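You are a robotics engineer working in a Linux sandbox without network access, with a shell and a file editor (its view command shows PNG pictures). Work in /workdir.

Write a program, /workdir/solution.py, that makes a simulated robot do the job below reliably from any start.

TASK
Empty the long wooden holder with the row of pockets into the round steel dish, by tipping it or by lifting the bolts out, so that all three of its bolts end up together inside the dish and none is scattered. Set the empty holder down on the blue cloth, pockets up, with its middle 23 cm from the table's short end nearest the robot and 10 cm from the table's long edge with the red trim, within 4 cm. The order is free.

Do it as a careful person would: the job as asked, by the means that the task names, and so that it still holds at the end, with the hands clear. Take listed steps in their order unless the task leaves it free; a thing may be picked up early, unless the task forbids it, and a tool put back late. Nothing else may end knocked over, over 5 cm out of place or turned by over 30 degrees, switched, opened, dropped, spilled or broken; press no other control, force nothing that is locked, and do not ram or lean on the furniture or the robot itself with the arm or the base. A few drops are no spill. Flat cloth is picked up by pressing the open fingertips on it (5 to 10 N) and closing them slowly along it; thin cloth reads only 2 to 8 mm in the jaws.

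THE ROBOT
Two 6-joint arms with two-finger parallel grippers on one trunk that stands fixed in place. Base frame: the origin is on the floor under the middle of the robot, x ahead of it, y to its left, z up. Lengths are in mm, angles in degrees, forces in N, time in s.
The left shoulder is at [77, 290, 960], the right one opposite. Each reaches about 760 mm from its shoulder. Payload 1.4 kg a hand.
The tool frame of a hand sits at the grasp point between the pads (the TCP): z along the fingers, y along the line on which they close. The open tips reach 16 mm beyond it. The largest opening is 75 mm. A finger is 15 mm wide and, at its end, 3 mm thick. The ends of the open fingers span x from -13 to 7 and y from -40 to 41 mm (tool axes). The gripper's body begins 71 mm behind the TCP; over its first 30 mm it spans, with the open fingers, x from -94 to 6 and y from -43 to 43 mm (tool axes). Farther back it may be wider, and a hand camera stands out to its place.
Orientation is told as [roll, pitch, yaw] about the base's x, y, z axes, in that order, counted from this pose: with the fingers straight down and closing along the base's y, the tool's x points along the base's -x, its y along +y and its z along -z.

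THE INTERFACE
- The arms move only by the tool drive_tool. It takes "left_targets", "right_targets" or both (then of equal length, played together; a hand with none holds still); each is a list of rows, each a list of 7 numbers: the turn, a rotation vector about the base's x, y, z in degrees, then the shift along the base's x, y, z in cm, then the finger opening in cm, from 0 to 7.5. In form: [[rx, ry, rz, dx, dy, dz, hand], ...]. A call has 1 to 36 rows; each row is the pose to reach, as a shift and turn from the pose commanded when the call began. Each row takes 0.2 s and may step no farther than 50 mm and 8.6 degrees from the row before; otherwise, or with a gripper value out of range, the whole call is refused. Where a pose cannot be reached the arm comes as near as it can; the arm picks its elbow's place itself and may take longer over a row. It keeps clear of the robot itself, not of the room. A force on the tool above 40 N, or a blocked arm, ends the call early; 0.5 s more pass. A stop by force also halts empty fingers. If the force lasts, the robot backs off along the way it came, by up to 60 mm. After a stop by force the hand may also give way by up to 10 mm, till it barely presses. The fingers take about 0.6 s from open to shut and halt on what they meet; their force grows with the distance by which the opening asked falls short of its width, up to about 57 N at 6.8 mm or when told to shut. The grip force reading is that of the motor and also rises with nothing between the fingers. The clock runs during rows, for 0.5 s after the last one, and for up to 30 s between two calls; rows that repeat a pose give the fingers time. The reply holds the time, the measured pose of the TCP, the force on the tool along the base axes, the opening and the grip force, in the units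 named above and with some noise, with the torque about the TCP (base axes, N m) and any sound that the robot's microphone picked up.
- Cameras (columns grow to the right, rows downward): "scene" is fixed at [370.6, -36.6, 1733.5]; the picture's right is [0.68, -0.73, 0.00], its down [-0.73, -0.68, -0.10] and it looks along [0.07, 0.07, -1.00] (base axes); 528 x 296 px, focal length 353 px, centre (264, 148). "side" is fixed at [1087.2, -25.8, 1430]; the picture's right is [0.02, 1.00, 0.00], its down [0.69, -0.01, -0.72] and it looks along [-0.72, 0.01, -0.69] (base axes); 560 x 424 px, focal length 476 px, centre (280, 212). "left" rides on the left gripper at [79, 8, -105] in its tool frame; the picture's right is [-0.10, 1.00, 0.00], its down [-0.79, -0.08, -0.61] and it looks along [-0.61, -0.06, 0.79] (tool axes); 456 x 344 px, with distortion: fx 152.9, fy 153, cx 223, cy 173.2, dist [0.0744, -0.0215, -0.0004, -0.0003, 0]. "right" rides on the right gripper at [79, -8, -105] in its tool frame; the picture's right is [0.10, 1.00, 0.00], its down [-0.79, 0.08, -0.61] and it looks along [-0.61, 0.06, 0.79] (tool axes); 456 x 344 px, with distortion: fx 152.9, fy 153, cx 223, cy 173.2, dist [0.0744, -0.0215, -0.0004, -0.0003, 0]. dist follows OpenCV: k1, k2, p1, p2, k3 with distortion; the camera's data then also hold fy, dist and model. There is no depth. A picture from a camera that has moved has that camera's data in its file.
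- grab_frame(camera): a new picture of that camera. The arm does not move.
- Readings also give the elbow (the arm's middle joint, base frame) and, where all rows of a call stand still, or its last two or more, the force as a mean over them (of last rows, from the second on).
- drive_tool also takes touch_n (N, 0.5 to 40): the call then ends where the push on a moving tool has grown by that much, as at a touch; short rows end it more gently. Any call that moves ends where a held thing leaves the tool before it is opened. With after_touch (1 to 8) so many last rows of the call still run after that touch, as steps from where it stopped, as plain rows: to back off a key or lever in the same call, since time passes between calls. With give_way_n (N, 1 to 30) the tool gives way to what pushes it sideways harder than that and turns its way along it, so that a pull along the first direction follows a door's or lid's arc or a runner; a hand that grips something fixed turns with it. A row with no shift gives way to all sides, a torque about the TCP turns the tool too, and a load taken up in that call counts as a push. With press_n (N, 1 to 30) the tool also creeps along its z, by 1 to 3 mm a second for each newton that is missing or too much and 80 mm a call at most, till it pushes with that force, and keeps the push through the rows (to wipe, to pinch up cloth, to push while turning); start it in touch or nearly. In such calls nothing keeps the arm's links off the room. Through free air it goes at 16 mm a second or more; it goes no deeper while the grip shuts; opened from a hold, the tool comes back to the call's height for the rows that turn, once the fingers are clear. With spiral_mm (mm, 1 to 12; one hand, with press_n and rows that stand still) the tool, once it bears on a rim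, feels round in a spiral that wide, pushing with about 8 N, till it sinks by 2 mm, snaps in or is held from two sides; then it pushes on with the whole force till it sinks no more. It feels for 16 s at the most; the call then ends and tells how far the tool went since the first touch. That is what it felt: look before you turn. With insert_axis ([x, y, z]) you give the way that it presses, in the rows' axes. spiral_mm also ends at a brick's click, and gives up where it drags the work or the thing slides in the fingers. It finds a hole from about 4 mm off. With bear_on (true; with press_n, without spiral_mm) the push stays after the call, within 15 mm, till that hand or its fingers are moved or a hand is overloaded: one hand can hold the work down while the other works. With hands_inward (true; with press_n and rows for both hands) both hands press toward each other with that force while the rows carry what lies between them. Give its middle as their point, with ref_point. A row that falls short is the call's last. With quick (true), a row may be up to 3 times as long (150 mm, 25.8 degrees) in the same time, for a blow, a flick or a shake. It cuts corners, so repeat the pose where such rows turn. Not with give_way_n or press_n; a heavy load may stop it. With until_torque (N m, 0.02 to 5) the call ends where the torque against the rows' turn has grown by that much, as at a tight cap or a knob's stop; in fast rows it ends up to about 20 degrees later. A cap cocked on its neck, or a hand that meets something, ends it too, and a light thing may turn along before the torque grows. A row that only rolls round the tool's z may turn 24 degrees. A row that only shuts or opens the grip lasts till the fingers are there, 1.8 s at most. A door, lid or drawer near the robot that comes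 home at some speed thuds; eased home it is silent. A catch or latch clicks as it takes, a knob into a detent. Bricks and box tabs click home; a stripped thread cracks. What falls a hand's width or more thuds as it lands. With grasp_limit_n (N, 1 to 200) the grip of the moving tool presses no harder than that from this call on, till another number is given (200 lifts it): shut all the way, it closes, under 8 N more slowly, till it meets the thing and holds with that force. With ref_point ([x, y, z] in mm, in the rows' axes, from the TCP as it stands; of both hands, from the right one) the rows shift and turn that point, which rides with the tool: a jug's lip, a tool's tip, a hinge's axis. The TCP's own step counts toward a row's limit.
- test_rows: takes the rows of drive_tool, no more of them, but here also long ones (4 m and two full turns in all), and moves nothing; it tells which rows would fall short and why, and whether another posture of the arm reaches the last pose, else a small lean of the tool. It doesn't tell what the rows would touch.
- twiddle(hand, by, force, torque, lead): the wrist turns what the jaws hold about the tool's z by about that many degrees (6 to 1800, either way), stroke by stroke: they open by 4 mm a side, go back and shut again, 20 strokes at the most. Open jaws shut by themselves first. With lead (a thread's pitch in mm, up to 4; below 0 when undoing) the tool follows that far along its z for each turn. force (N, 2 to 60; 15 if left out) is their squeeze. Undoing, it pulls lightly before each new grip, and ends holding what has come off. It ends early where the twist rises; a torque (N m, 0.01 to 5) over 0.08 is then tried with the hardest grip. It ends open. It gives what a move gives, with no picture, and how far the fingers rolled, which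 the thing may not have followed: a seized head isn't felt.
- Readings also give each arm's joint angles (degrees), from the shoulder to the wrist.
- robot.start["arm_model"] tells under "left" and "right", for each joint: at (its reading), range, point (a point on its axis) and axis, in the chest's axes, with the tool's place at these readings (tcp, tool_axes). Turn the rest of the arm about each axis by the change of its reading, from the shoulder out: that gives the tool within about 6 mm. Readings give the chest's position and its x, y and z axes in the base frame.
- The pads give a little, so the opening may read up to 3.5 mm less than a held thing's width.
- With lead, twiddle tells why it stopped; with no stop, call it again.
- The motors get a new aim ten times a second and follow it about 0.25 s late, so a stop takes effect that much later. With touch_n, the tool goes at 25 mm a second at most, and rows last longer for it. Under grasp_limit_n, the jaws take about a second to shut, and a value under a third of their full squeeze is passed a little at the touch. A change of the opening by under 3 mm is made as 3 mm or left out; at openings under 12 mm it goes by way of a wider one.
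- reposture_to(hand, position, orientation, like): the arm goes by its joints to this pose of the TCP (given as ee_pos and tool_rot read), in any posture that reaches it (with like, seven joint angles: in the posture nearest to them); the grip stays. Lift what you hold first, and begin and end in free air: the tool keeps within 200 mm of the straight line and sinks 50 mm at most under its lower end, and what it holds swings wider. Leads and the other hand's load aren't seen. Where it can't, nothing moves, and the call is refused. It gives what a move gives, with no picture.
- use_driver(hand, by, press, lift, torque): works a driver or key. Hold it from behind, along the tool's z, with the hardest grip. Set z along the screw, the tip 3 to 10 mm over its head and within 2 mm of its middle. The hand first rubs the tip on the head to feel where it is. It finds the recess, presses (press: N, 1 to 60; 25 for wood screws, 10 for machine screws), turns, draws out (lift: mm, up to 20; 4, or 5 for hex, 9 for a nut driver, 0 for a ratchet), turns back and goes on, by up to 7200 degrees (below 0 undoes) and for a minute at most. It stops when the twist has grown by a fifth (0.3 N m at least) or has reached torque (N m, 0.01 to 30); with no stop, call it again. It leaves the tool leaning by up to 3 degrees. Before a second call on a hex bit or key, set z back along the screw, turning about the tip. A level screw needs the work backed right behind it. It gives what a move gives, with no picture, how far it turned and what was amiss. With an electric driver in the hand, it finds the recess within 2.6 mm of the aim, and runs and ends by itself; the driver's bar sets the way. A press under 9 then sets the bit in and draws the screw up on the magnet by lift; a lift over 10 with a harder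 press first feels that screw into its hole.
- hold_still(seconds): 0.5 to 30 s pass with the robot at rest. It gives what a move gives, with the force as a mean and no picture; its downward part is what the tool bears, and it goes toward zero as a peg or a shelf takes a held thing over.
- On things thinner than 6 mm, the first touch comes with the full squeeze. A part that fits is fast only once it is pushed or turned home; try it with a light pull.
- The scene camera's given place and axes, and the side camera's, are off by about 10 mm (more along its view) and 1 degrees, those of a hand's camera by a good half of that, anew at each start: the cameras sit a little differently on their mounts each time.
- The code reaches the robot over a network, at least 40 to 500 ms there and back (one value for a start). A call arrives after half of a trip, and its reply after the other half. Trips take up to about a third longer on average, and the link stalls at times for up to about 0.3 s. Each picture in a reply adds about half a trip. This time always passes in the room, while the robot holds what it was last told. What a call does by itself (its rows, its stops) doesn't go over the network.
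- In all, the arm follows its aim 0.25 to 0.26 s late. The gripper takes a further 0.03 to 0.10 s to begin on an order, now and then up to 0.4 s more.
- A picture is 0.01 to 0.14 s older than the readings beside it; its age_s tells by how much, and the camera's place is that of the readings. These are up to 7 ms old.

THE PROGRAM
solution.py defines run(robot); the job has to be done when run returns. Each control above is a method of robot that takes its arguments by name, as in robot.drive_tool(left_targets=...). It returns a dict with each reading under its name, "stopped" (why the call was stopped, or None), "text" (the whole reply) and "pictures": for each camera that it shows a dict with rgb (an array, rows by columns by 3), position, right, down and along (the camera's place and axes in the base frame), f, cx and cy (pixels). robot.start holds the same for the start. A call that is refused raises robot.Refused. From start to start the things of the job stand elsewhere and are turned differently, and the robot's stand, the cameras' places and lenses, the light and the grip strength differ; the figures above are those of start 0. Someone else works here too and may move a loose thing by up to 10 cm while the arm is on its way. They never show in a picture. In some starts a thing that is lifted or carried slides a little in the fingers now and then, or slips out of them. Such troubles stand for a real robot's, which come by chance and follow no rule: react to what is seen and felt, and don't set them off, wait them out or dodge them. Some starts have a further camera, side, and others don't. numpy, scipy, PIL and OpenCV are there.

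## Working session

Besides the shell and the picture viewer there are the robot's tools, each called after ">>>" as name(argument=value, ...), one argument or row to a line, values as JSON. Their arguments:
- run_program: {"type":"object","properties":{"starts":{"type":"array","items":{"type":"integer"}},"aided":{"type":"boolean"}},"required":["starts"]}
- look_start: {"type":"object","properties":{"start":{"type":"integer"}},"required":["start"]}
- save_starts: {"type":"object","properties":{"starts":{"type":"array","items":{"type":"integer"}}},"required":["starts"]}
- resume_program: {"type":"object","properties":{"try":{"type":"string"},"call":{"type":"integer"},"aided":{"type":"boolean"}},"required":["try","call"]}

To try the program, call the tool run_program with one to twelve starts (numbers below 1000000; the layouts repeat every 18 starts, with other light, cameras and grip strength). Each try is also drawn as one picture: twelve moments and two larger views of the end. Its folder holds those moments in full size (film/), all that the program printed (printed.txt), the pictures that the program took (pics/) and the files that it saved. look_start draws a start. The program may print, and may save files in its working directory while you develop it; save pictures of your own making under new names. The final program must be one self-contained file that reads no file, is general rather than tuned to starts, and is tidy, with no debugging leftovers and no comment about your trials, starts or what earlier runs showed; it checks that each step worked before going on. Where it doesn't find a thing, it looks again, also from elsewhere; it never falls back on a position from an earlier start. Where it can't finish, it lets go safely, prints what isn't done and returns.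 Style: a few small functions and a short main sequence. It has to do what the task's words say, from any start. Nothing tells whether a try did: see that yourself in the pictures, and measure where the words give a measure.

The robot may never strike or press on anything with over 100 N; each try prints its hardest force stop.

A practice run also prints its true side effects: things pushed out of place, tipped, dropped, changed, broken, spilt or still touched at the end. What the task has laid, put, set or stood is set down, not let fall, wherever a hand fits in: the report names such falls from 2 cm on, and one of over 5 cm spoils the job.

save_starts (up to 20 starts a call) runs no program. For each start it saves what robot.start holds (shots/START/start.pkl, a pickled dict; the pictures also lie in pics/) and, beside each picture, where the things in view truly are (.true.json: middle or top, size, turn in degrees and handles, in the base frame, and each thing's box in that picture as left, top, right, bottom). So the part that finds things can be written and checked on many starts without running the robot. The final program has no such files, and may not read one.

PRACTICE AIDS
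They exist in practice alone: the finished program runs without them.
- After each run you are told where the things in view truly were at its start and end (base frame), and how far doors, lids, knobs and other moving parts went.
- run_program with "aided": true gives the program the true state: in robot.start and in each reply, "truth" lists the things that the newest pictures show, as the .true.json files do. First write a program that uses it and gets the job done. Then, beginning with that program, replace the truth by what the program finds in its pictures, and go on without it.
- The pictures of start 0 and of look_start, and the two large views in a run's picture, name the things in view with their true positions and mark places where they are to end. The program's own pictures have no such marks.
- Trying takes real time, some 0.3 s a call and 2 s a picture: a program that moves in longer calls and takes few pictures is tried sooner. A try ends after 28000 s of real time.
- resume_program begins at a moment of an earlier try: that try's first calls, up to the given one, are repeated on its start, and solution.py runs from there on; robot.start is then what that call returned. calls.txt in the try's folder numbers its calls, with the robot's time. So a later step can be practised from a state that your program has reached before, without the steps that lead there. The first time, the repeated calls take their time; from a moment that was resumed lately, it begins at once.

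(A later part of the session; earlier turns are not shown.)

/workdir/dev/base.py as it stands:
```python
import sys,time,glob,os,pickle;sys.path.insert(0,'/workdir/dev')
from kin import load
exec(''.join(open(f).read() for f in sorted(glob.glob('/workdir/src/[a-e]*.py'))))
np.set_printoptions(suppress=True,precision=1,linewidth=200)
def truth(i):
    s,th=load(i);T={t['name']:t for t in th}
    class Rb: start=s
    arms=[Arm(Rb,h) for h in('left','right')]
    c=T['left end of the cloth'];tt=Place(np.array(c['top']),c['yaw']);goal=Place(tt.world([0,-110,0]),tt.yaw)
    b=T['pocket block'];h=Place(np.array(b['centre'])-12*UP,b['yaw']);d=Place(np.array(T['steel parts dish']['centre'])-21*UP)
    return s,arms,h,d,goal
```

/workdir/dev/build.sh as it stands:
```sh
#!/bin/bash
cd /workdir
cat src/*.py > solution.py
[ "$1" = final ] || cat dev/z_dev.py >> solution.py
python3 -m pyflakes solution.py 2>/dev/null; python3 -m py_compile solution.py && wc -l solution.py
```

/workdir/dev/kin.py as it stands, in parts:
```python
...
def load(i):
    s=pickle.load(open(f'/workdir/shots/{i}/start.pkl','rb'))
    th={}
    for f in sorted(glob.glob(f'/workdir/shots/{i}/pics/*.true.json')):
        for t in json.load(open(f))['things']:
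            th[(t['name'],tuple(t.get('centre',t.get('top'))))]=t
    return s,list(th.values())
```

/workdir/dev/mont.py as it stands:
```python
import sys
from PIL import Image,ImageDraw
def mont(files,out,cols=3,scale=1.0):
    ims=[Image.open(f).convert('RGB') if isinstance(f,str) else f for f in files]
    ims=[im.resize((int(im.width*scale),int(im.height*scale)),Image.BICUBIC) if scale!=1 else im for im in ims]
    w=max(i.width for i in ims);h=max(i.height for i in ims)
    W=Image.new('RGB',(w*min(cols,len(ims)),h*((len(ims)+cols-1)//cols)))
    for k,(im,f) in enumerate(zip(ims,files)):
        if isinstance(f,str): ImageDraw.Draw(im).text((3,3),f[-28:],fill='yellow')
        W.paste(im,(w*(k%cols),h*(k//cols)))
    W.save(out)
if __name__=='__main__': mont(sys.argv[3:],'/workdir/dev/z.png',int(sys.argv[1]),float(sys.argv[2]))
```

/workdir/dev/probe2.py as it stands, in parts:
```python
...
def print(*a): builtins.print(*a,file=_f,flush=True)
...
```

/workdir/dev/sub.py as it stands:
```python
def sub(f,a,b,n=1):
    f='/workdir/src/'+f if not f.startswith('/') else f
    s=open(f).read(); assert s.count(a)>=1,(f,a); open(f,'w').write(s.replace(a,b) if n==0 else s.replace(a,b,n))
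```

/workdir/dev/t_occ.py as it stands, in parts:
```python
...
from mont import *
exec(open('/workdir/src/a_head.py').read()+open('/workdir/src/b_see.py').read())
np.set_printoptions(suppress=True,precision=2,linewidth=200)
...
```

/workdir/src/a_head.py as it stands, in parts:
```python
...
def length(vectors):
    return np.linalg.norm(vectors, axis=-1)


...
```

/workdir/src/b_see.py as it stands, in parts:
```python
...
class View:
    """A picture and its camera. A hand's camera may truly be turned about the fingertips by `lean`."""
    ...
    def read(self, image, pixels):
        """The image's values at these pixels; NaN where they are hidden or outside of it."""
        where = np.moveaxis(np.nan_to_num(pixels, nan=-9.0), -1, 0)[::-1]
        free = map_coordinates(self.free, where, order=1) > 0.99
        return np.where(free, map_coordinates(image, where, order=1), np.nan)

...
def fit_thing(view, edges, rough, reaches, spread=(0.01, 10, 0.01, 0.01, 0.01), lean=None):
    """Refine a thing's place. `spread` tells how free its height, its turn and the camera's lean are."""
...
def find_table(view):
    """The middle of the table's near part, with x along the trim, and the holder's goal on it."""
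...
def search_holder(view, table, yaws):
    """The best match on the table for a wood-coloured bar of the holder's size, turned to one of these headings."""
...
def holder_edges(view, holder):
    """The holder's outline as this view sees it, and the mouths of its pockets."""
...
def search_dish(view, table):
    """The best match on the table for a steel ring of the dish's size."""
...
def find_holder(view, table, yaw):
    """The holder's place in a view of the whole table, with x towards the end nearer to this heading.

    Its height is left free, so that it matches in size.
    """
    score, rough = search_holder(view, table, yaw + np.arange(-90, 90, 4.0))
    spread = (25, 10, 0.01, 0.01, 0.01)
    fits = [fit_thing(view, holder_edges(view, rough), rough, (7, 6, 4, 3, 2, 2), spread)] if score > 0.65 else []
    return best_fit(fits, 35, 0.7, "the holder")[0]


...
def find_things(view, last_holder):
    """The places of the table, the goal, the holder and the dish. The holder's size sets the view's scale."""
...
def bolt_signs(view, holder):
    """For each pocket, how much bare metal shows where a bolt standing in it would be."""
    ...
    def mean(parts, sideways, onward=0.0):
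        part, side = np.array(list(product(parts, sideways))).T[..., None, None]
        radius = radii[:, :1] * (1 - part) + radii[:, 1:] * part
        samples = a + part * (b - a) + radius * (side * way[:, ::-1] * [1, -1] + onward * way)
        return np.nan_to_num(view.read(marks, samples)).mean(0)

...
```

```bash
cd /workdir && cat src/c_arm.py src/d_plan.py
```

```text
# ---------------------------------------------------------------- moving

def angle_about(axis, a, b):
    """The turn about the axis that brings the direction a nearest to b."""
    dot = lambda u, v: (u * v).sum(-1)
    return np.degrees(np.arctan2(dot(axis, np.cross(a, b)), dot(a, b) - dot(a, axis) * dot(b, axis)))


def apply(matrices, vectors):
    return (matrices @ vectors[..., None])[..., 0]


class Arm:
    """One arm: its kinematics, its moves and its camera. Poses are (TCP, tool axes as columns)."""

    PARKED = np.array([-45.0, 0, 100, 70, 90, 0])       # joint angles: out to the side, clear of the fixed cameras
    LOOKOUT = np.array([9.0, -29, 100, 77, 73, -27])    # high up, with the whole table in the hand's camera
    FRICTION_LAG = np.array([0.12, 0.7, 0.45, 0.35, 0.3, 0.28])

    def __init__(self, robot, side):
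        self.robot, self.side, self.reply = robot, side, robot.start
        model = robot.start["arm_model"][side]
        chest, origin = np.array(robot.start["chest axes"]).T, np.array(robot.start["chest position"])
        self.joints = length(np.array(model["axis"])) > 0.5
        self.home, self.limits = (np.array(model[k])[self.joints] for k in ("at", "range"))
        self.points = np.array(model["point"])[self.joints] @ chest.T + origin
        self.axes = np.array(model["axis"])[self.joints] @ chest.T
        self.axes /= length(self.axes)[:, None]
        self.tcp = chest @ model["tcp"] + origin
        self.tool = Rotation.from_matrix(chest @ np.array(model["tool_axes"]).T).as_matrix()
        self.aim, self.sag, self.opening = self.home, np.zeros(6), OPEN
        self.lean, self.camera_shifts = np.zeros(3), []
        self.adrift = False     # a move ended early, so the pose last commanded is known only roughly

    def pose_at(self, q):
        q = np.asarray(q) - self.home
        p, tool = self.tcp, self.tool
        for k in range(5, -1, -1):
            joint = turn(q[..., k, None] * self.axes[k])
            p, tool = self.points[k] + apply(joint, p - self.points[k]), joint @ tool
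        return p, tool

    def solve(self, p, tool):
        """Joint angles that bring the true hand to these poses, and their room to the limits (< 0: none)."""
        base, shoulder, elbow, fore, _, hand = self.points
        swing, pitch, _, _, side, roll = self.axes
        wrist = hand + roll * ((self.points[4] - hand) @ roll)
        change = np.broadcast_to(turn(-self.lean) @ tool @ self.tool.T, (*np.shape(p), 3))
        target = p + apply(change, wrist - self.tcp)
        q1 = angle_about(swing, wrist - base, target - base)
        back = turn(-q1[..., None] * swing)
        change, target = back @ change, base + apply(back, target - base)
        pointing = apply(change, roll)
        slope = angle_about(pitch, np.cross(pitch, roll), np.cross(pitch, pointing))
        tipped = turn(slope[..., None] * pitch)
        q5 = angle_about(apply(tipped, side), apply(tipped, roll), pointing)
        q6 = angle_about(pointing, apply(tipped, side), apply(change, side))
        span = target + apply(tipped, fore - wrist) - shoulder
        upper, lower = elbow - shoulder, fore - elbow
        cosine = (length(span) ** 2 - upper @ upper - lower @ lower) / (2 * length(upper) * length(lower))
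        bend, bend_now = np.degrees(np.arccos(np.clip(cosine, -1, 1))), angle_about(pitch, upper, lower)
        q3 = np.sign(bend_now) * bend - bend_now
        q2 = angle_about(pitch, upper + apply(turn(q3[..., None] * pitch), lower), span)
        q = self.home + np.stack([q1, q2, q3, slope - q2 - q3, q5, q6], -1)
        q = self.limits.mean(1) + wrap(q - self.limits.mean(1))
        room = np.minimum(q - self.limits[:, 0], self.limits[:, 1] - q).min(-1)
        return q, np.minimum(room, (bend - 8) / 2)

    def reading(self, name):
        return self.reply[f"{self.side}_{name}"]

    @property
    def pose_read(self):
        tool = Rotation.from_euler("xyz", self.reading("tool_rot"), degrees=True).as_matrix() @ DOWN
        return np.array(self.reading("ee_pos")), tool

    @property
    def pose(self):
        p, tool = self.pose_read
        return p, turn(self.lean) @ tool

    @property
    def q(self):
        return np.array(self.reading("joint angles"))[self.joints]

    @property
    def parked(self):
        return abs(self.aim - self.PARKED).max() < 2

    def holds(self, widths):
        return widths[0] < self.reading("width") < widths[1] and self.reading("grip_force") > 8

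    def play(self, path):
        """Send these joint angles as rows. Raises Trouble where the robot ends the move early."""
        for k in range(0, len(path), 36):
            (p0, tool0), (p, tool) = self.pose_at(self.aim), self.pose_at(path[k:k + 36])
            rows = np.c_[turn_vector(tool @ tool0.T), (p - p0) / 10, np.full(len(p), self.opening / 10)]
            try:
                self.reply = self.robot.drive_tool(**{f"{self.side}_targets": rows.round(3).tolist()})
            except self.robot.Refused as why:
                raise Trouble(f"a move was refused: {why}")
            self.aim = path[k:k + 36][-1]
            astray = abs(self.q - self.aim).max() > 20 or length(self.pose_read[0] - p[-1]) > 50
            if self.reply["stopped"] or astray:
                self.aim, self.adrift = self.q, True
                raise Trouble(f"a move ended early ({self.reply['stopped'] or 'short of its aim'})")

    def follow(self, path, speed=30.0, lead=0.0):
        """Go along joint angles, starting and ending gently, at up to `speed` mm a row."""
        path = np.clip(path + lead, self.limits[:, 0] + 0.7, self.limits[:, 1] - 0.7)
        path = np.vstack([self.aim, path])
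        p, tool = self.pose_at(path)
        turned = length(turn_vector(tool[1:] @ tool[:-1].transpose(0, 2, 1)))
        effort = np.maximum(length(np.diff(p, axis=0)) / speed, turned / min(7.5, speed / 3.5))
        done = np.r_[0, np.cumsum(np.maximum(effort, abs(np.diff(path, axis=0)).max(1) / 8) + 1e-6)]
        n = int(done[-1]) + 3
        pace = np.minimum(np.minimum(np.arange(1, n + 1), np.arange(n, 0, -1)) / 3, 1)
        marks = np.r_[np.cumsum(pace) / pace.sum(), 1] * done[-1]
        self.play(np.stack([np.interp(marks, done, joint) for joint in path.T], 1))

    def reach(self, p, tool):
        q, room = self.solve(p, tool)
        if np.min(room) < -2:
            raise Trouble("out of reach")
        return q

    def go(self, p, tool, speed=12.0, within=np.inf, loaded=False):
        """Take the hand straight to a pose, leading the joints by their friction, and settle within so many mm.

        When loaded, the joints keep the extra lead that the last move needed.
        """
        goal, self.sag = self.reach(p, tool), self.sag * loaded
        for last_try in (False, False, True):
            p0, tool0 = self.pose
            part = np.linspace(0, 1, 9)[1:, None]
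            path, room = self.solve(p0 + part * (p - p0), turn(part * turn_vector(tool @ tool0.T)) @ tool0)
            path = path if room.min() > 0 else self.q + part * (goal - self.q)
            self.follow(path, speed, self.FRICTION_LAG * np.tanh((goal - self.q) / 0.3) + self.sag)
            if last_try or length((self.pose[0] - p) * [1, 1, 0.7]) < within:
                return
            self.sag = np.clip(self.sag + 0.7 * (goal - self.q), -2.5, 2.5)

    def lower(self, p, tool):
        """Lower the hand to this pose and on, step by step, till something bears it."""
        self.go(p, tool, speed=4, loaded=True)
        for depth in range(8, 49, 8):
            height = self.pose[0][2]
            self.go(p - depth * UP, tool, speed=4, loaded=True)
            if height - self.pose[0][2] < 3:
                return
        raise Trouble("the hand does not meet the table")

    def rise(self, by, speed=8.0):
        """Raise the hand, drawing it back as well where the arm does not reach straight up."""
        p, tool = self.pose
        ends = p + by * UP - np.outer([0, 10, 20, 35, 50], tool[:, 2])
        self.go(ends[(self.solve(ends, tool)[1] > 0).argmax()], tool, speed)

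    def anchor(self):
        """Command the aim anew as an absolute pose."""
        p, tool = self.pose_at(self.aim)
        like = np.array(self.reading("joint angles"))
        like[self.joints] = self.aim
        orientation = Rotation.from_matrix(tool @ DOWN).as_euler("xyz", degrees=True)
        with suppress(self.robot.Refused):
            self.reply = self.robot.reposture_to(hand=self.side, position=p.tolist(),
                                                 orientation=orientation.tolist(), like=like.tolist())
        self.adrift = False

    def grip(self, opening):
        self.opening = opening
        self.play(np.tile(self.aim, (3, 1)))

    def look(self):
        """A picture from the hand's camera, whose place on the hand is checked against the fingers in it."""
        picture = self.robot.grab_frame(camera=self.side)["pictures"][self.side]
        (tcp, tool), width = self.pose_read, self.reading("width")
        view = View(picture)
        if width > 30 and self.opening > 30 and len(self.camera_shifts) < 7:
            shift = find_camera_shift(view, tcp, tool, width)
            self.camera_shifts += [] if shift is None else [shift]
        if self.camera_shifts:
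            view.eye = view.eye + tool @ np.median(self.camera_shifts, 0)
        view.mount(tcp, tool, width, self.lean)
        return view


# ---------------------------------------------------------------- planning

BOLT_OPENING, STRAY_OPENING, RELEASE_OPENING = 40.0, 48.0, 22.0
BOLT_HOLD = 12.0            # the TCP takes a standing bolt this far below its top
HOLDER_HOLD = 21.5          # the TCP takes the holder this far above the cloth
ENTRY_ROLL = 14.0           # the hand goes over the holder leaning this much, one finger first
CARRY = 20.0                # the holder is carried this high
CLEARANCE = 45.0            # the hand passes this far over things that its own camera has not measured


class Ground:
    """A map of how high things stand on the table, with a margin around them. Elsewhere it is `floor` high."""

    CELL, XS, YS = 2.5, (0, 1100), (-650, 650)

    def __init__(self, dish=None, bolts=(), holder=None, floor=HOLDER_H + 6, margin=7.0):
        grid = level_grid(Place(np.zeros(3)), 0, self.XS, self.YS, self.CELL)
        self.height = np.full(grid.shape[:2], (dish.at[2] if dish else TABLE_Z) + floor)
        if holder:
            inside = abs(holder.local(grid)[..., :2]) < [HOLDER_L / 2 + margin, HOLDER_W / 2 + margin]
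            self.height[inside.all(-1)] = holder.at[2] + HOLDER_H
        grid = grid[..., :2]
        if dish:
            r = length(grid - dish.at[:2])
            bowl = dish.at[2] + np.interp(r + margin, [DISH_FLOOR_R, DISH_R], [DISH_FLOOR_H, DISH_H + 1])
            self.height = np.where(r < DISH_R + 2 + margin, bowl, self.height)
        for top in bolts:
            self.height[length(grid - top[:2]) < BOLT_R + 4 + margin] = top[2]

    def headroom(self, points, p, tool):
        """For each pose, the least height of these tool points over what stands under them."""
        world = (points @ np.swapaxes(tool, -1, -2) + p[..., None, :]).astype(np.float32)
        column = np.clip((world[..., 0] - self.XS[0]) / self.CELL + 0.5, 0, self.height.shape[1] - 1)
        row = np.clip((world[..., 1] - self.YS[0]) / self.CELL + 0.5, 0, self.height.shape[0] - 1)
        return (world[..., 2] - self.height[row.astype(int), column.astype(int)]).min(-1)


@dataclass
class Plan:
    cost: float
    arm: Arm
    p: np.ndarray
    tool: np.ndarray
    side: int = 0


def choices(*ranges):
    return np.array(list(product(*ranges)), float).T


def hand_axes(yaw, lean, roll=0.0):
    """Tool axes: rolled about the fingers, leant forward (the camera's side sinks), then turned to a heading."""
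    about = lambda angle, axis: turn(np.multiply.outer(angle, axis))
    return about(yaw, UP) @ about(lean, [0, -1, 0]) @ about(roll, UP) @ DOWN


def strain(arm, *poses):
    """A cost for the least room that the joints have in these poses; infinite where one is out of reach."""
    room = np.min([arm.solve(p, tool)[1] for p, tool in poses], 0)
    return np.where(room > 2.5, 1.5 * np.maximum(10 - room, 0), np.inf)


def detour(arm, p, tool):
    return 0.15 * abs(arm.solve(p, tool)[0] - arm.q).max(-1)


def cheapest(plans, what):
    plans = [plan for plan in plans if np.isfinite(plan.cost)]
    if not plans:
        raise Trouble(f"{what} is out of reach")
    return min(plans, key=lambda plan: plan.cost)


def before(p, tool, extra=0.0):
    """The pose above and behind a grasp from which the hand looks at it."""
    return p + (25 + extra) * UP - (35 + extra) * tool[..., 2], tool


def bolt_points(ends):
    """Points on the surface of the bolt with these two ends."""
    return (line(*ends, 8)[:, None] + BOLT_R * np.vstack([np.eye(3), -np.eye(3)])).reshape(-1, 3)


def over_dish(p, tool, ends, dish):
    """The point above p at which the hand and the bolt in it are well over the dish's rim."""
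    lowest = np.minimum((tool[..., 2, :] @ ends.T).min(-1) - BOLT_R, -TIP)
    return p * [1, 1, 0] + np.multiply.outer(np.maximum(dish.at[2] + DISH_H + CLEARANCE - lowest, p[..., 2] + 30), UP)


def plan_release(arm, ends, dish, ground, stay=False):
    """Where to let go of a bolt (its ends in the tool frame) so that it lands well inside the dish, from low down."""
    outward = Place(dish.at, heading(dish.at - arm.points[0]))
    yaw, lean, roll, ahead, across = choices((-15, 0, 15), range(25, 76, 5), (-108, -95, -80, -65, 65, 80, 95, 108),
                                             (-38, -24, -12, 0, 12), (-14, 0, 14))
    tool = hand_axes(outward.yaw + yaw, lean, roll)
    centre, half = tool @ ends.mean(0), tool @ (ends[1] - ends[0]) / 2
    half *= np.where(half[:, 2:] > 0, -1, 1)
    flat = half * [1, 1, 0] / np.maximum(length(half[:, :2]), 1e-6)[:, None]
    rest = outward.world(np.c_[ahead, across, np.full(len(ahead), DISH_FLOOR_H + BOLT_R)])
    p = rest + flat * (BOLT_L / 2 - 3) + 4 * UP - half - centre
    ok = np.isfinite(strain(arm, (p + 15 * UP, tool)))
    if not ok.any():
        return Plan(np.inf, arm, p[0], tool[0])
    p, tool, centre, rest, ahead, across = (a[ok] for a in (p, tool, centre, rest, ahead, across))
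    p[:, 2] += np.maximum(8 - ground.headroom(hand_points(RELEASE_OPENING), p, tool), 0)
    fall = (p + centre - rest)[:, 2]
    cost = np.interp(fall, (0, 38, 46), (0, 38, 90), right=np.inf) + np.interp(abs(ahead), (0, 24, 38), (0, 6, 35))
    cost += 0.15 * abs(across)
    cost += strain(arm, (p, tool), (over_dish(p, tool, ends, dish), tool)) + stay * detour(arm, p, tool)
    k = cost.argmin()
    return Plan(cost[k], arm, p[k], tool[k])


def plan_bolt_grasp(arms, ends, dish, ground, stay=False):
    """How to take the standing bolt with these ends (top first), so that the same hand can lay it in the dish."""
    plans, yaw = [], np.arange(0, 360, 10.0)
    for arm, lean in product(arms, (0.0, 10.0, 20.0, 30.0, 38.0, 46.0)):
        tool = hand_axes(yaw, lean)
        p = ends[0] - BOLT_HOLD * UP + 3 * tool[..., 0]
        cost = strain(arm, (p, tool), (p + 35 * UP, tool), before(p, tool)) + 0.3 * lean
        cost += 2 * np.maximum(12 - ground.headroom(hand_points(BOLT_OPENING), p, tool), 0) ** 1.5
        if np.isfinite(cost).any():
            release = plan_release(arm, (ends - p[0]) @ tool[0], dish, ground)
            swing = abs(arm.solve(p, tool)[0] - arm.solve(release.p, release.tool)[0]).max(1)
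            cost += release.cost + 0.03 * swing + stay * detour(arm, p, tool)
            plans.append(Plan(cost.min(), arm, p[cost.argmin()], tool[cost.argmin()]))
    return cheapest(plans, "a bolt or the dish")


def plan_stray_grasp(arms, stray, low, high, stay=False):
    """How to take a lying bolt, with the fingertips down on both sides of it. `low` is the fingers' ground."""
    flip, skew, lean, offset = choices((0, 180), range(-48, 49, 8), range(0, 56, 5), (0, -16, 16))
    tool = hand_axes(stray.yaw + flip + skew, lean)
    p = stray.world(np.outer(offset, [1, 0, 0])) - TIP * tool[..., 2]
    room = np.minimum(low.headroom(hand_points(STRAY_OPENING, slice(2)), p, tool),
                      high.headroom(hand_points(STRAY_OPENING, slice(2, None)), p, tool))
    awkward = 0.4 * lean + 0.02 * skew ** 2 + 0.5 * abs(offset) + np.interp(room, (-5, 4), (27, 0), left=np.inf)
    plans = []
    for arm in arms:
        cost = awkward + strain(arm, (p - 15 * UP, tool), (p + 40 * UP, tool), before(p, tool, 20))
        cost += stay * detour(arm, p, tool)
        plans.append(Plan(cost.min(), arm, p[cost.argmin()], tool[cost.argmin()]))
    return cheapest(plans, "the loose bolt")


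def entry_poses(p, tool, side):
    """In the holder's frame: the hand's way from above the holder to the grasp (p, tool).

    The holder is almost as wide as the jaws open. So the hand leans to one side, the lower finger
    goes down beside the holder and up to its side, and only then the other finger swings down.
    """
    side = np.asarray(side, float)[..., None]
    leaning = turn(-side * ENTRY_ROLL * [1, 0, 0]) @ tool
    finger = side * np.sign(tool[..., 1, 1:2]) * [0, OPEN / 2 + 0.5, 0] + [0, 0, TIP]
    tip = (p + apply(tool, finger)) * [1, 0, 0]

    def tip_at(gap, height, axes):
        return tip + side * [0, HOLDER_W / 2 + gap, 0] + height * UP - apply(axes, finger), axes

    return [tip_at(8, HOLDER_H + 16, leaning), tip_at(8, HOLDER_H - 12, leaning),
            tip_at(-2.5, HOLDER_H - 12, leaning), tip_at(-2, HOLDER_HOLD - TIP * -tool[..., 2, 2:], tool)]


def in_world(place, p, tool):
    return place.world(p), place.axes @ tool


def plan_holder_grasp(arms, holder, goal, dish, bolts, stay=False):
    """How to take the holder across its width, in its own frame, so that the same hand can set it at the goal."""
    offsets = np.array([12, 25, 45, 75, 105, 130, 148])
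    flip, lean, roll, offset, side = choices((0, 180), (*range(-30, 46, 5), 49), (-8, 0, 8),
                                             (0, *offsets, *-offsets), (-1, 1))
    upright = hand_axes(flip, lean)
    tool = turn(np.outer(roll, [1, 0, 0])) @ upright
    p = np.outer(offset, [1, 0, 0]) + (HOLDER_HOLD + abs(roll) / 2)[:, None] * UP
    way = [in_world(holder, *pose) for pose in [before(p, tool), *entry_poses(p, tool, side)]]
    carried = [in_world(place, p + height * UP, upright) for place in (holder, goal) for height in (0, CARRY)]
    fingers, rest, plans = hand_points(OPEN, slice(2)), hand_points(OPEN, slice(2, None)), []
    low, high = Ground(dish, floor=-10, margin=4), Ground(dish, bolts)
    for arm in arms:
        cost = strain(arm, *way, *carried) + 0.25 * abs(lean) + 0.5 * abs(offset) + 2 * abs(roll)
        cost += stay * detour(arm, *way[0]) + np.where(side * roll > 0, np.inf, 0)
        ok = np.isfinite(cost)
        for at, axes in [*way[2:], carried[2]] if ok.any() else []:
            room = np.minimum(low.headroom(fingers, at[ok], axes[ok]), high.headroom(rest, at[ok], axes[ok]))
            cost[ok] += 3 * np.maximum(4 - room, 0)
        k = cost.argmin()
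        plans.append(Plan(cost[k], arm, p[k], tool[k], side[k]))
    return cheapest(plans, "the holder")


def travel(arm, goal, ground, load):
    """Swing the joints to these angles, raising the shoulder on the way as far as needed to pass over things."""
    points, start = np.vstack([hand_points(arm.opening), load]), arm.aim
    part = np.linspace(0, 1, 41)[:, None]
    hump = np.minimum(np.minimum(part, 1 - part) / 0.15, 1) * [0, -1, 0, 0, 0, 0]
    part = ramp(part, 0.08, 0.92)
    level = arm.pose_at(start + part * (goal - start))[0][:, :2]
    for rise in range(0, 40, 2):
        path = start + part * (goal - start) + rise * hump
        room = ground.headroom(points, *arm.pose_at(path))
        needed = np.minimum(*(room[end] - 5 + 0.6 * length(level - level[end]) for end in (0, -1)))
        if (room > np.minimum(needed, CLEARANCE - 5)).all():
            return arm.follow(path[1:], 40, arm.FRICTION_LAG * np.tanh(path[-1] - path[-5]) * part[1:])
    raise Trouble("there is no free way for the arm")
```

```bash
cd /workdir && cat > dev/t_scores.py <<'EOF'
exec(open('/workdir/dev/rep.py').read())
cam=sys.argv[1];R=[]
def one(tag,pic):
    v=View(pic)
    try: table,_=find_table(v)
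    except Trouble as e: return
    score,rough=search_holder(v,table,table.yaw+np.arange(-90,90,4.0))
    fit=fit_thing(v,holder_edges(v,rough),rough,(7,6,4,3,2,2),(25,10,.01,.01,.01))
    ds,_=search_dish(v,table)
    met,seen=fit[2][0]
    R.append((score,met/max(seen,1),ds))
    print(tag,'holder',round(score,2),met,seen,'dish',round(ds,2),'bright',round(float(np.percentile(v.rgb,90))), '<<<' if score<.75 or ds<.8 or met<.85*seen else '',flush=True)
for r in sorted(glob.glob('/workdir/runs/0[01][0-9]_start*')):
    if not os.path.exists(r+'/log.pkl') or int(r[-20:].split('/')[-1][:3])<9: continue
    try: LL=pickle.load(open(r+'/log.pkl','rb'))
    except Exception as e: continue
    L=[e for e in LL if e['cam']==cam]
    for e in L[:1]+L[-1:]: one(r.split('/')[-1]+f" {e['n']}",e['pic'])
R=np.array(R);print(len(R),'min',R.min(0),'p5',np.percentile(R,5,axis=0))
EOF
(timeout 550 python3 dev/t_scores.py scene > /tmp/sc_scene.txt 2>&1 &) ; timeout 550 python3 dev/t_scores.py side > /tmp/sc_side.txt 2>&1; sleep 45; grep '<<<' /tmp/sc_scene.txt; tail -1 /tmp/sc_scene.txt; grep '<<<' /tmp/sc_side.txt; tail -1 /tmp/sc_side.txt
```

```text
018_start14 3 holder 0.63 128 128 dish 0.99 bright 254 <<<
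018_start14 200 holder 0.67 128 128 dish 0.99 bright 254 <<<
104 min [0.6 0.9 0.9] p5 [0.9 1.  1. ]
017_start9 82 holder 0.82 107 128 dish 0.99 bright 224 <<<
38 min [0.8 0.8 0.9] p5 [0.8 0.9 0.9]
```

```bash
cd /workdir && python3 - <<'EOF'
exec(open('/workdir/dev/sub.py').read())
sub('b_see.py','if score > 0.65 else []','if score > 0.35 else []')
EOF
cat dev/base.py; cat > dev/t_bright.py <<'EOF'
exec(open('/workdir/dev/rep.py').read())
for i in sorted(int(x) for x in os.listdir('/workdir/shots') if x.isdigit()):
    s,th=load(i)
    out=[]
    for cam in ('scene','side','left','right'):
        if cam in s['pictures']:
            rgb=s['pictures'][cam]['rgb']
            out.append(f"{cam} p50 {np.percentile(rgb,50):.0f} sat {100*(rgb>=250).any(2).mean():.0f}%")
    print(i,' | '.join(out))
EOF
python3 dev/t_bright.py
```

```text
import sys,time,glob,os,pickle;sys.path.insert(0,'/workdir/dev')
from kin import load
exec(''.join(open(f).read() for f in sorted(glob.glob('/workdir/src/[a-e]*.py'))))
np.set_printoptions(suppress=True,precision=1,linewidth=200)
def truth(i):
    s,th=load(i);T={t['name']:t for t in th}
    class Rb: start=s
    arms=[Arm(Rb,h) for h in('left','right')]
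    c=T['left end of the cloth'];tt=Place(np.array(c['top']),c['yaw']);goal=Place(tt.world([0,-110,0]),tt.yaw)
    b=T['pocket block'];h=Place(np.array(b['centre'])-12*UP,b['yaw']);d=Place(np.array(T['steel parts dish']['centre'])-21*UP)
    return s,arms,h,d,goal
0 scene p50 113 sat 0% | side p50 118 sat 18% | left p50 111 sat 5% | right p50 127 sat 7%
1 scene p50 110 sat 2% | side p50 120 sat 18% | left p50 121 sat 7% | right p50 123 sat 5%
2 scene p50 91 sat 5% | side p50 97 sat 0% | left p50 121 sat 0% | right p50 134 sat 1%
3 scene p50 117 sat 5% | side p50 115 sat 2% | left p50 89 sat 0% | right p50 96 sat 0%
4 scene p50 120 sat 4% | side p50 91 sat 1% | left p50 107 sat 0% | right p50 101 sat 0%
5 scene p50 80 sat 0% | side p50 71 sat 1% | left p50 79 sat 0% | right p50 93 sat 3%
6 scene p50 88 sat 1% | side p50 87 sat 4% | left p50 109 sat 7% | right p50 105 sat 2%
7 scene p50 84 sat 4% | side p50 94 sat 0% | left p50 102 sat 7% | right p50 82 sat 0%
8 scene p50 94 sat 4% | side p50 101 sat 0% | left p50 93 sat 0% | right p50 87 sat 0%
9 scene p50 99 sat 4% | side p50 112 sat 8% | left p50 91 sat 0% | right p50 92 sat 0%
10 scene p50 96 sat 0% | side p50 79 sat 0% | left p50 94 sat 3% | right p50 98 sat 0%
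11 scene p50 98 sat 5% | side p50 109 sat 0% | left p50 83 sat 0% | right p50 90 sat 0%
12 scene p50 113 sat 5% | side p50 118 sat 0% | left p50 77 sat 0% | right p50 91 sat 0%
13 scene p50 104 sat 9% | side p50 115 sat 0% | left p50 90 sat 5% | right p50 87 sat 2%
14 scene p50 164 sat 37% | side p50 120 sat 5% | left p50 102 sat 0% | right p50 115 sat 8%
15 scene p50 97 sat 1% | side p50 118 sat 4% | left p50 88 sat 0% | right p50 105 sat 1%
16 scene p50 95 sat 3% | side p50 138 sat 19% | left p50 93 sat 1% | right p50 84 sat 0%
17 scene p50 95 sat 0% | side p50 108 sat 4% | left p50 114 sat 6% | right p50 107 sat 0%
18 scene p50 83 sat 1% | side p50 109 sat 0% | left p50 98 sat 0% | right p50 105 sat 0%
19 scene p50 92 sat 4% | side p50 99 sat 0% | left p50 85 sat 0% | right p50 73 sat 0%
20 scene p50 84 sat 0% | side p50 104 sat 1% | left p50 111 sat 0% | right p50 89 sat 0%
21 scene p50 109 sat 2% | side p50 135 sat 17% | left p50 103 sat 2% | right p50 113 sat 0%
22 scene p50 95 sat 1% | side p50 101 sat 2% | left p50 110 sat 0% | right p50 105 sat 0%
23 scene p50 121 sat 24% | side p50 128 sat 0% | left p50 124 sat 6% | right p50 133 sat 10%
24 scene p50 90 sat 1% | side p50 101 sat 0% | left p50 87 sat 0% | right p50 89 sat 0%
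25 scene p50 119 sat 12% | side p50 113 sat 0% | left p50 86 sat 0% | right p50 91 sat 0%
26 scene p50 98 sat 4% | side p50 125 sat 2% | left p50 84 sat 0% | right p50 107 sat 9%
27 scene p50 107 sat 6% | side p50 100 sat 0% | left p50 92 sat 0% | right p50 95 sat 0%
28 scene p50 99 sat 7% | side p50 102 sat 4% | left p50 101 sat 0% | right p50 100 sat 1%
29 scene p50 115 sat 1% | side p50 123 sat 22% | left p50 101 sat 3% | right p50 93 sat 1%
30 scene p50 121 sat 3% | side p50 124 sat 8% | left p50 94 sat 0% | right p50 90 sat 0%
31 scene p50 108 sat 3% | side p50 103 sat 1% | left p50 91 sat 0% | right p50 96 sat 0%
32 scene p50 121 sat 2% | side p50 130 sat 3% | left p50 89 sat 0% | right p50 129 sat 4%
33 scene p50 119 sat 11% | side p50 111 sat 0% | left p50 103 sat 2% | right p50 127 sat 5%
34 scene p50 86 sat 6% | side p50 101 sat 2% | left p50 80 sat 0% | right p50 79 sat 0%
35 scene p50 131 sat 31% | side p50 106 sat 2% | left p50 74 sat 0% | right p50 80 sat 0%
36 scene p50 92 sat 3% | side p50 100 sat 4% | left p50 91 sat 5% | right p50 115 sat 10%
37 scene p50 87 sat 5% | side p50 98 sat 3% | left p50 94 sat 4% | right p50 123 sat 17%
```

```bash
cd /workdir && cat > dev/t_gain.py <<'EOF'
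exec(open('/workdir/dev/rep.py').read())
np.set_printoptions(precision=2)
runs=[r for r in sorted(glob.glob('/workdir/runs/01[0-8]_start*')) if os.path.exists(r+'/log.pkl')]
done=set()
for r in runs[::-1]:
    k=r.split('start')[-1]
    if k in done: continue
    LL=pickle.load(open(r+'/log.pkl','rb'));L=[e for e in LL if e['cam']=='scene']
    if not L: continue
    done.add(k)
    if len(done)>12: break
    pic=L[0]['pic'];v=View(pic)
    try: S0=find_things(v,None)
    except Trouble as e: print(k,'base',e);continue
    s0=bolt_signs(v,S0['holder'])
    base=np.percentile(pic['rgb'],50)
    out=[]
    for target in (165,185,205):
        p=dict(pic);p['rgb']=np.clip(pic['rgb']*(target/base),0,255).astype(np.uint8);v=View(p)
        try:
            S=find_things(v,None);s=bolt_signs(v,S['holder'])
            out.append(f"{target}: "+' '.join(f"{length(S[n].at-S0[n].at):.0f}" for n in('goal','holder','dish'))+(' same' if set(np.argsort(-s)[:3])==set(np.argsort(-s0)[:3]) else f' DIFF{s}')+f" gap {np.sort(s)[3]:.2f}/{np.sort(s)[2]:.2f}")
        except Trouble as e: out.append(f"{target}: {e}")
    print(k,int(base),' | '.join(out),flush=True)
EOF
timeout 500 python3 dev/t_gain.py
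```

```text
7 84 165: the holder is not in sight | 185: the holder is not in sight | 205: the red trim is not in sight
14 155 165: 0 0 4 same gap 0.17/0.07 | 185: the holder is not in sight | 205: the holder is not in sight
10 97 165: 1 0 0 same gap 0.13/0.06 | 185: the table's end is not in sight | 205: the table's edges are not clear
123 115 165: the holder is not in sight | 185: the holder is not in sight | 205: the holder is not in sight
121 113 165: 1 0 5 same gap 0.19/0.10 | 185: the holder is not in sight | 205: the holder is not in sight
119 121 165: 1 0 1 same gap 0.26/0.05 | 185: the holder is not in sight | 205: the holder is not in sight
117 100 165: 1 0 5 same gap 0.25/0.12 | 185: the holder is not in sight | 205: the holder is not in sight
116 128 165: the holder is not in sight | 185: the holder is not in sight | 205: the holder is not in sight
114 90 165: the holder is not in sight | 185: the table's end is not in sight | 205: the table's end is not in sight
113 85 165: the holder is not in sight | 185: the table's end is not in sight | 205: the red trim is not in sight
112 105 165: 1 0 1 same gap 0.16/0.13 | 185: the holder is not in sight | 205: the holder is not in sight
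111 121 165: the holder is not in sight | 185: the table's end is not in sight | 205: the table's end is not in sight
```

```bash
cd /workdir && echo '{}' > dev/drops.json && (timeout 500 python3 dev/t_things.py scene | tail -15) ; dev/build.sh final && grep -n "open(\|pickle\|truth\|print(" solution.py && cp -r src src_v3
```

```text
1 the table's end is not in sight
2 the table's end is not in sight
4 the table's end is not in sight
13 the table's end is not in sight
14 the table's end is not in sight
22 the table's end is not in sight
24 [ -7.2 -17.9   2.2   4.7  -6.5   1.9] jump 5.7
28 the table's end is not in sight
35 the table's end is not in sight
36 [ -1.9 -14.7   0.7   3.9   1.2  -0.8] jump 5.7
74 mean [14.9  6.3  3.9  0.3] max [34.7 10.  11.1  5.7]
1314 solution.py
1300:        print(f"Not done: {max(BOLTS - job.delivered, 1)} of the bolts not known to be in the dish.")
1302:        print("Not done: the holder is not known to stand at its place.")
1312:            print(f"Trying again: {trouble}.")
```

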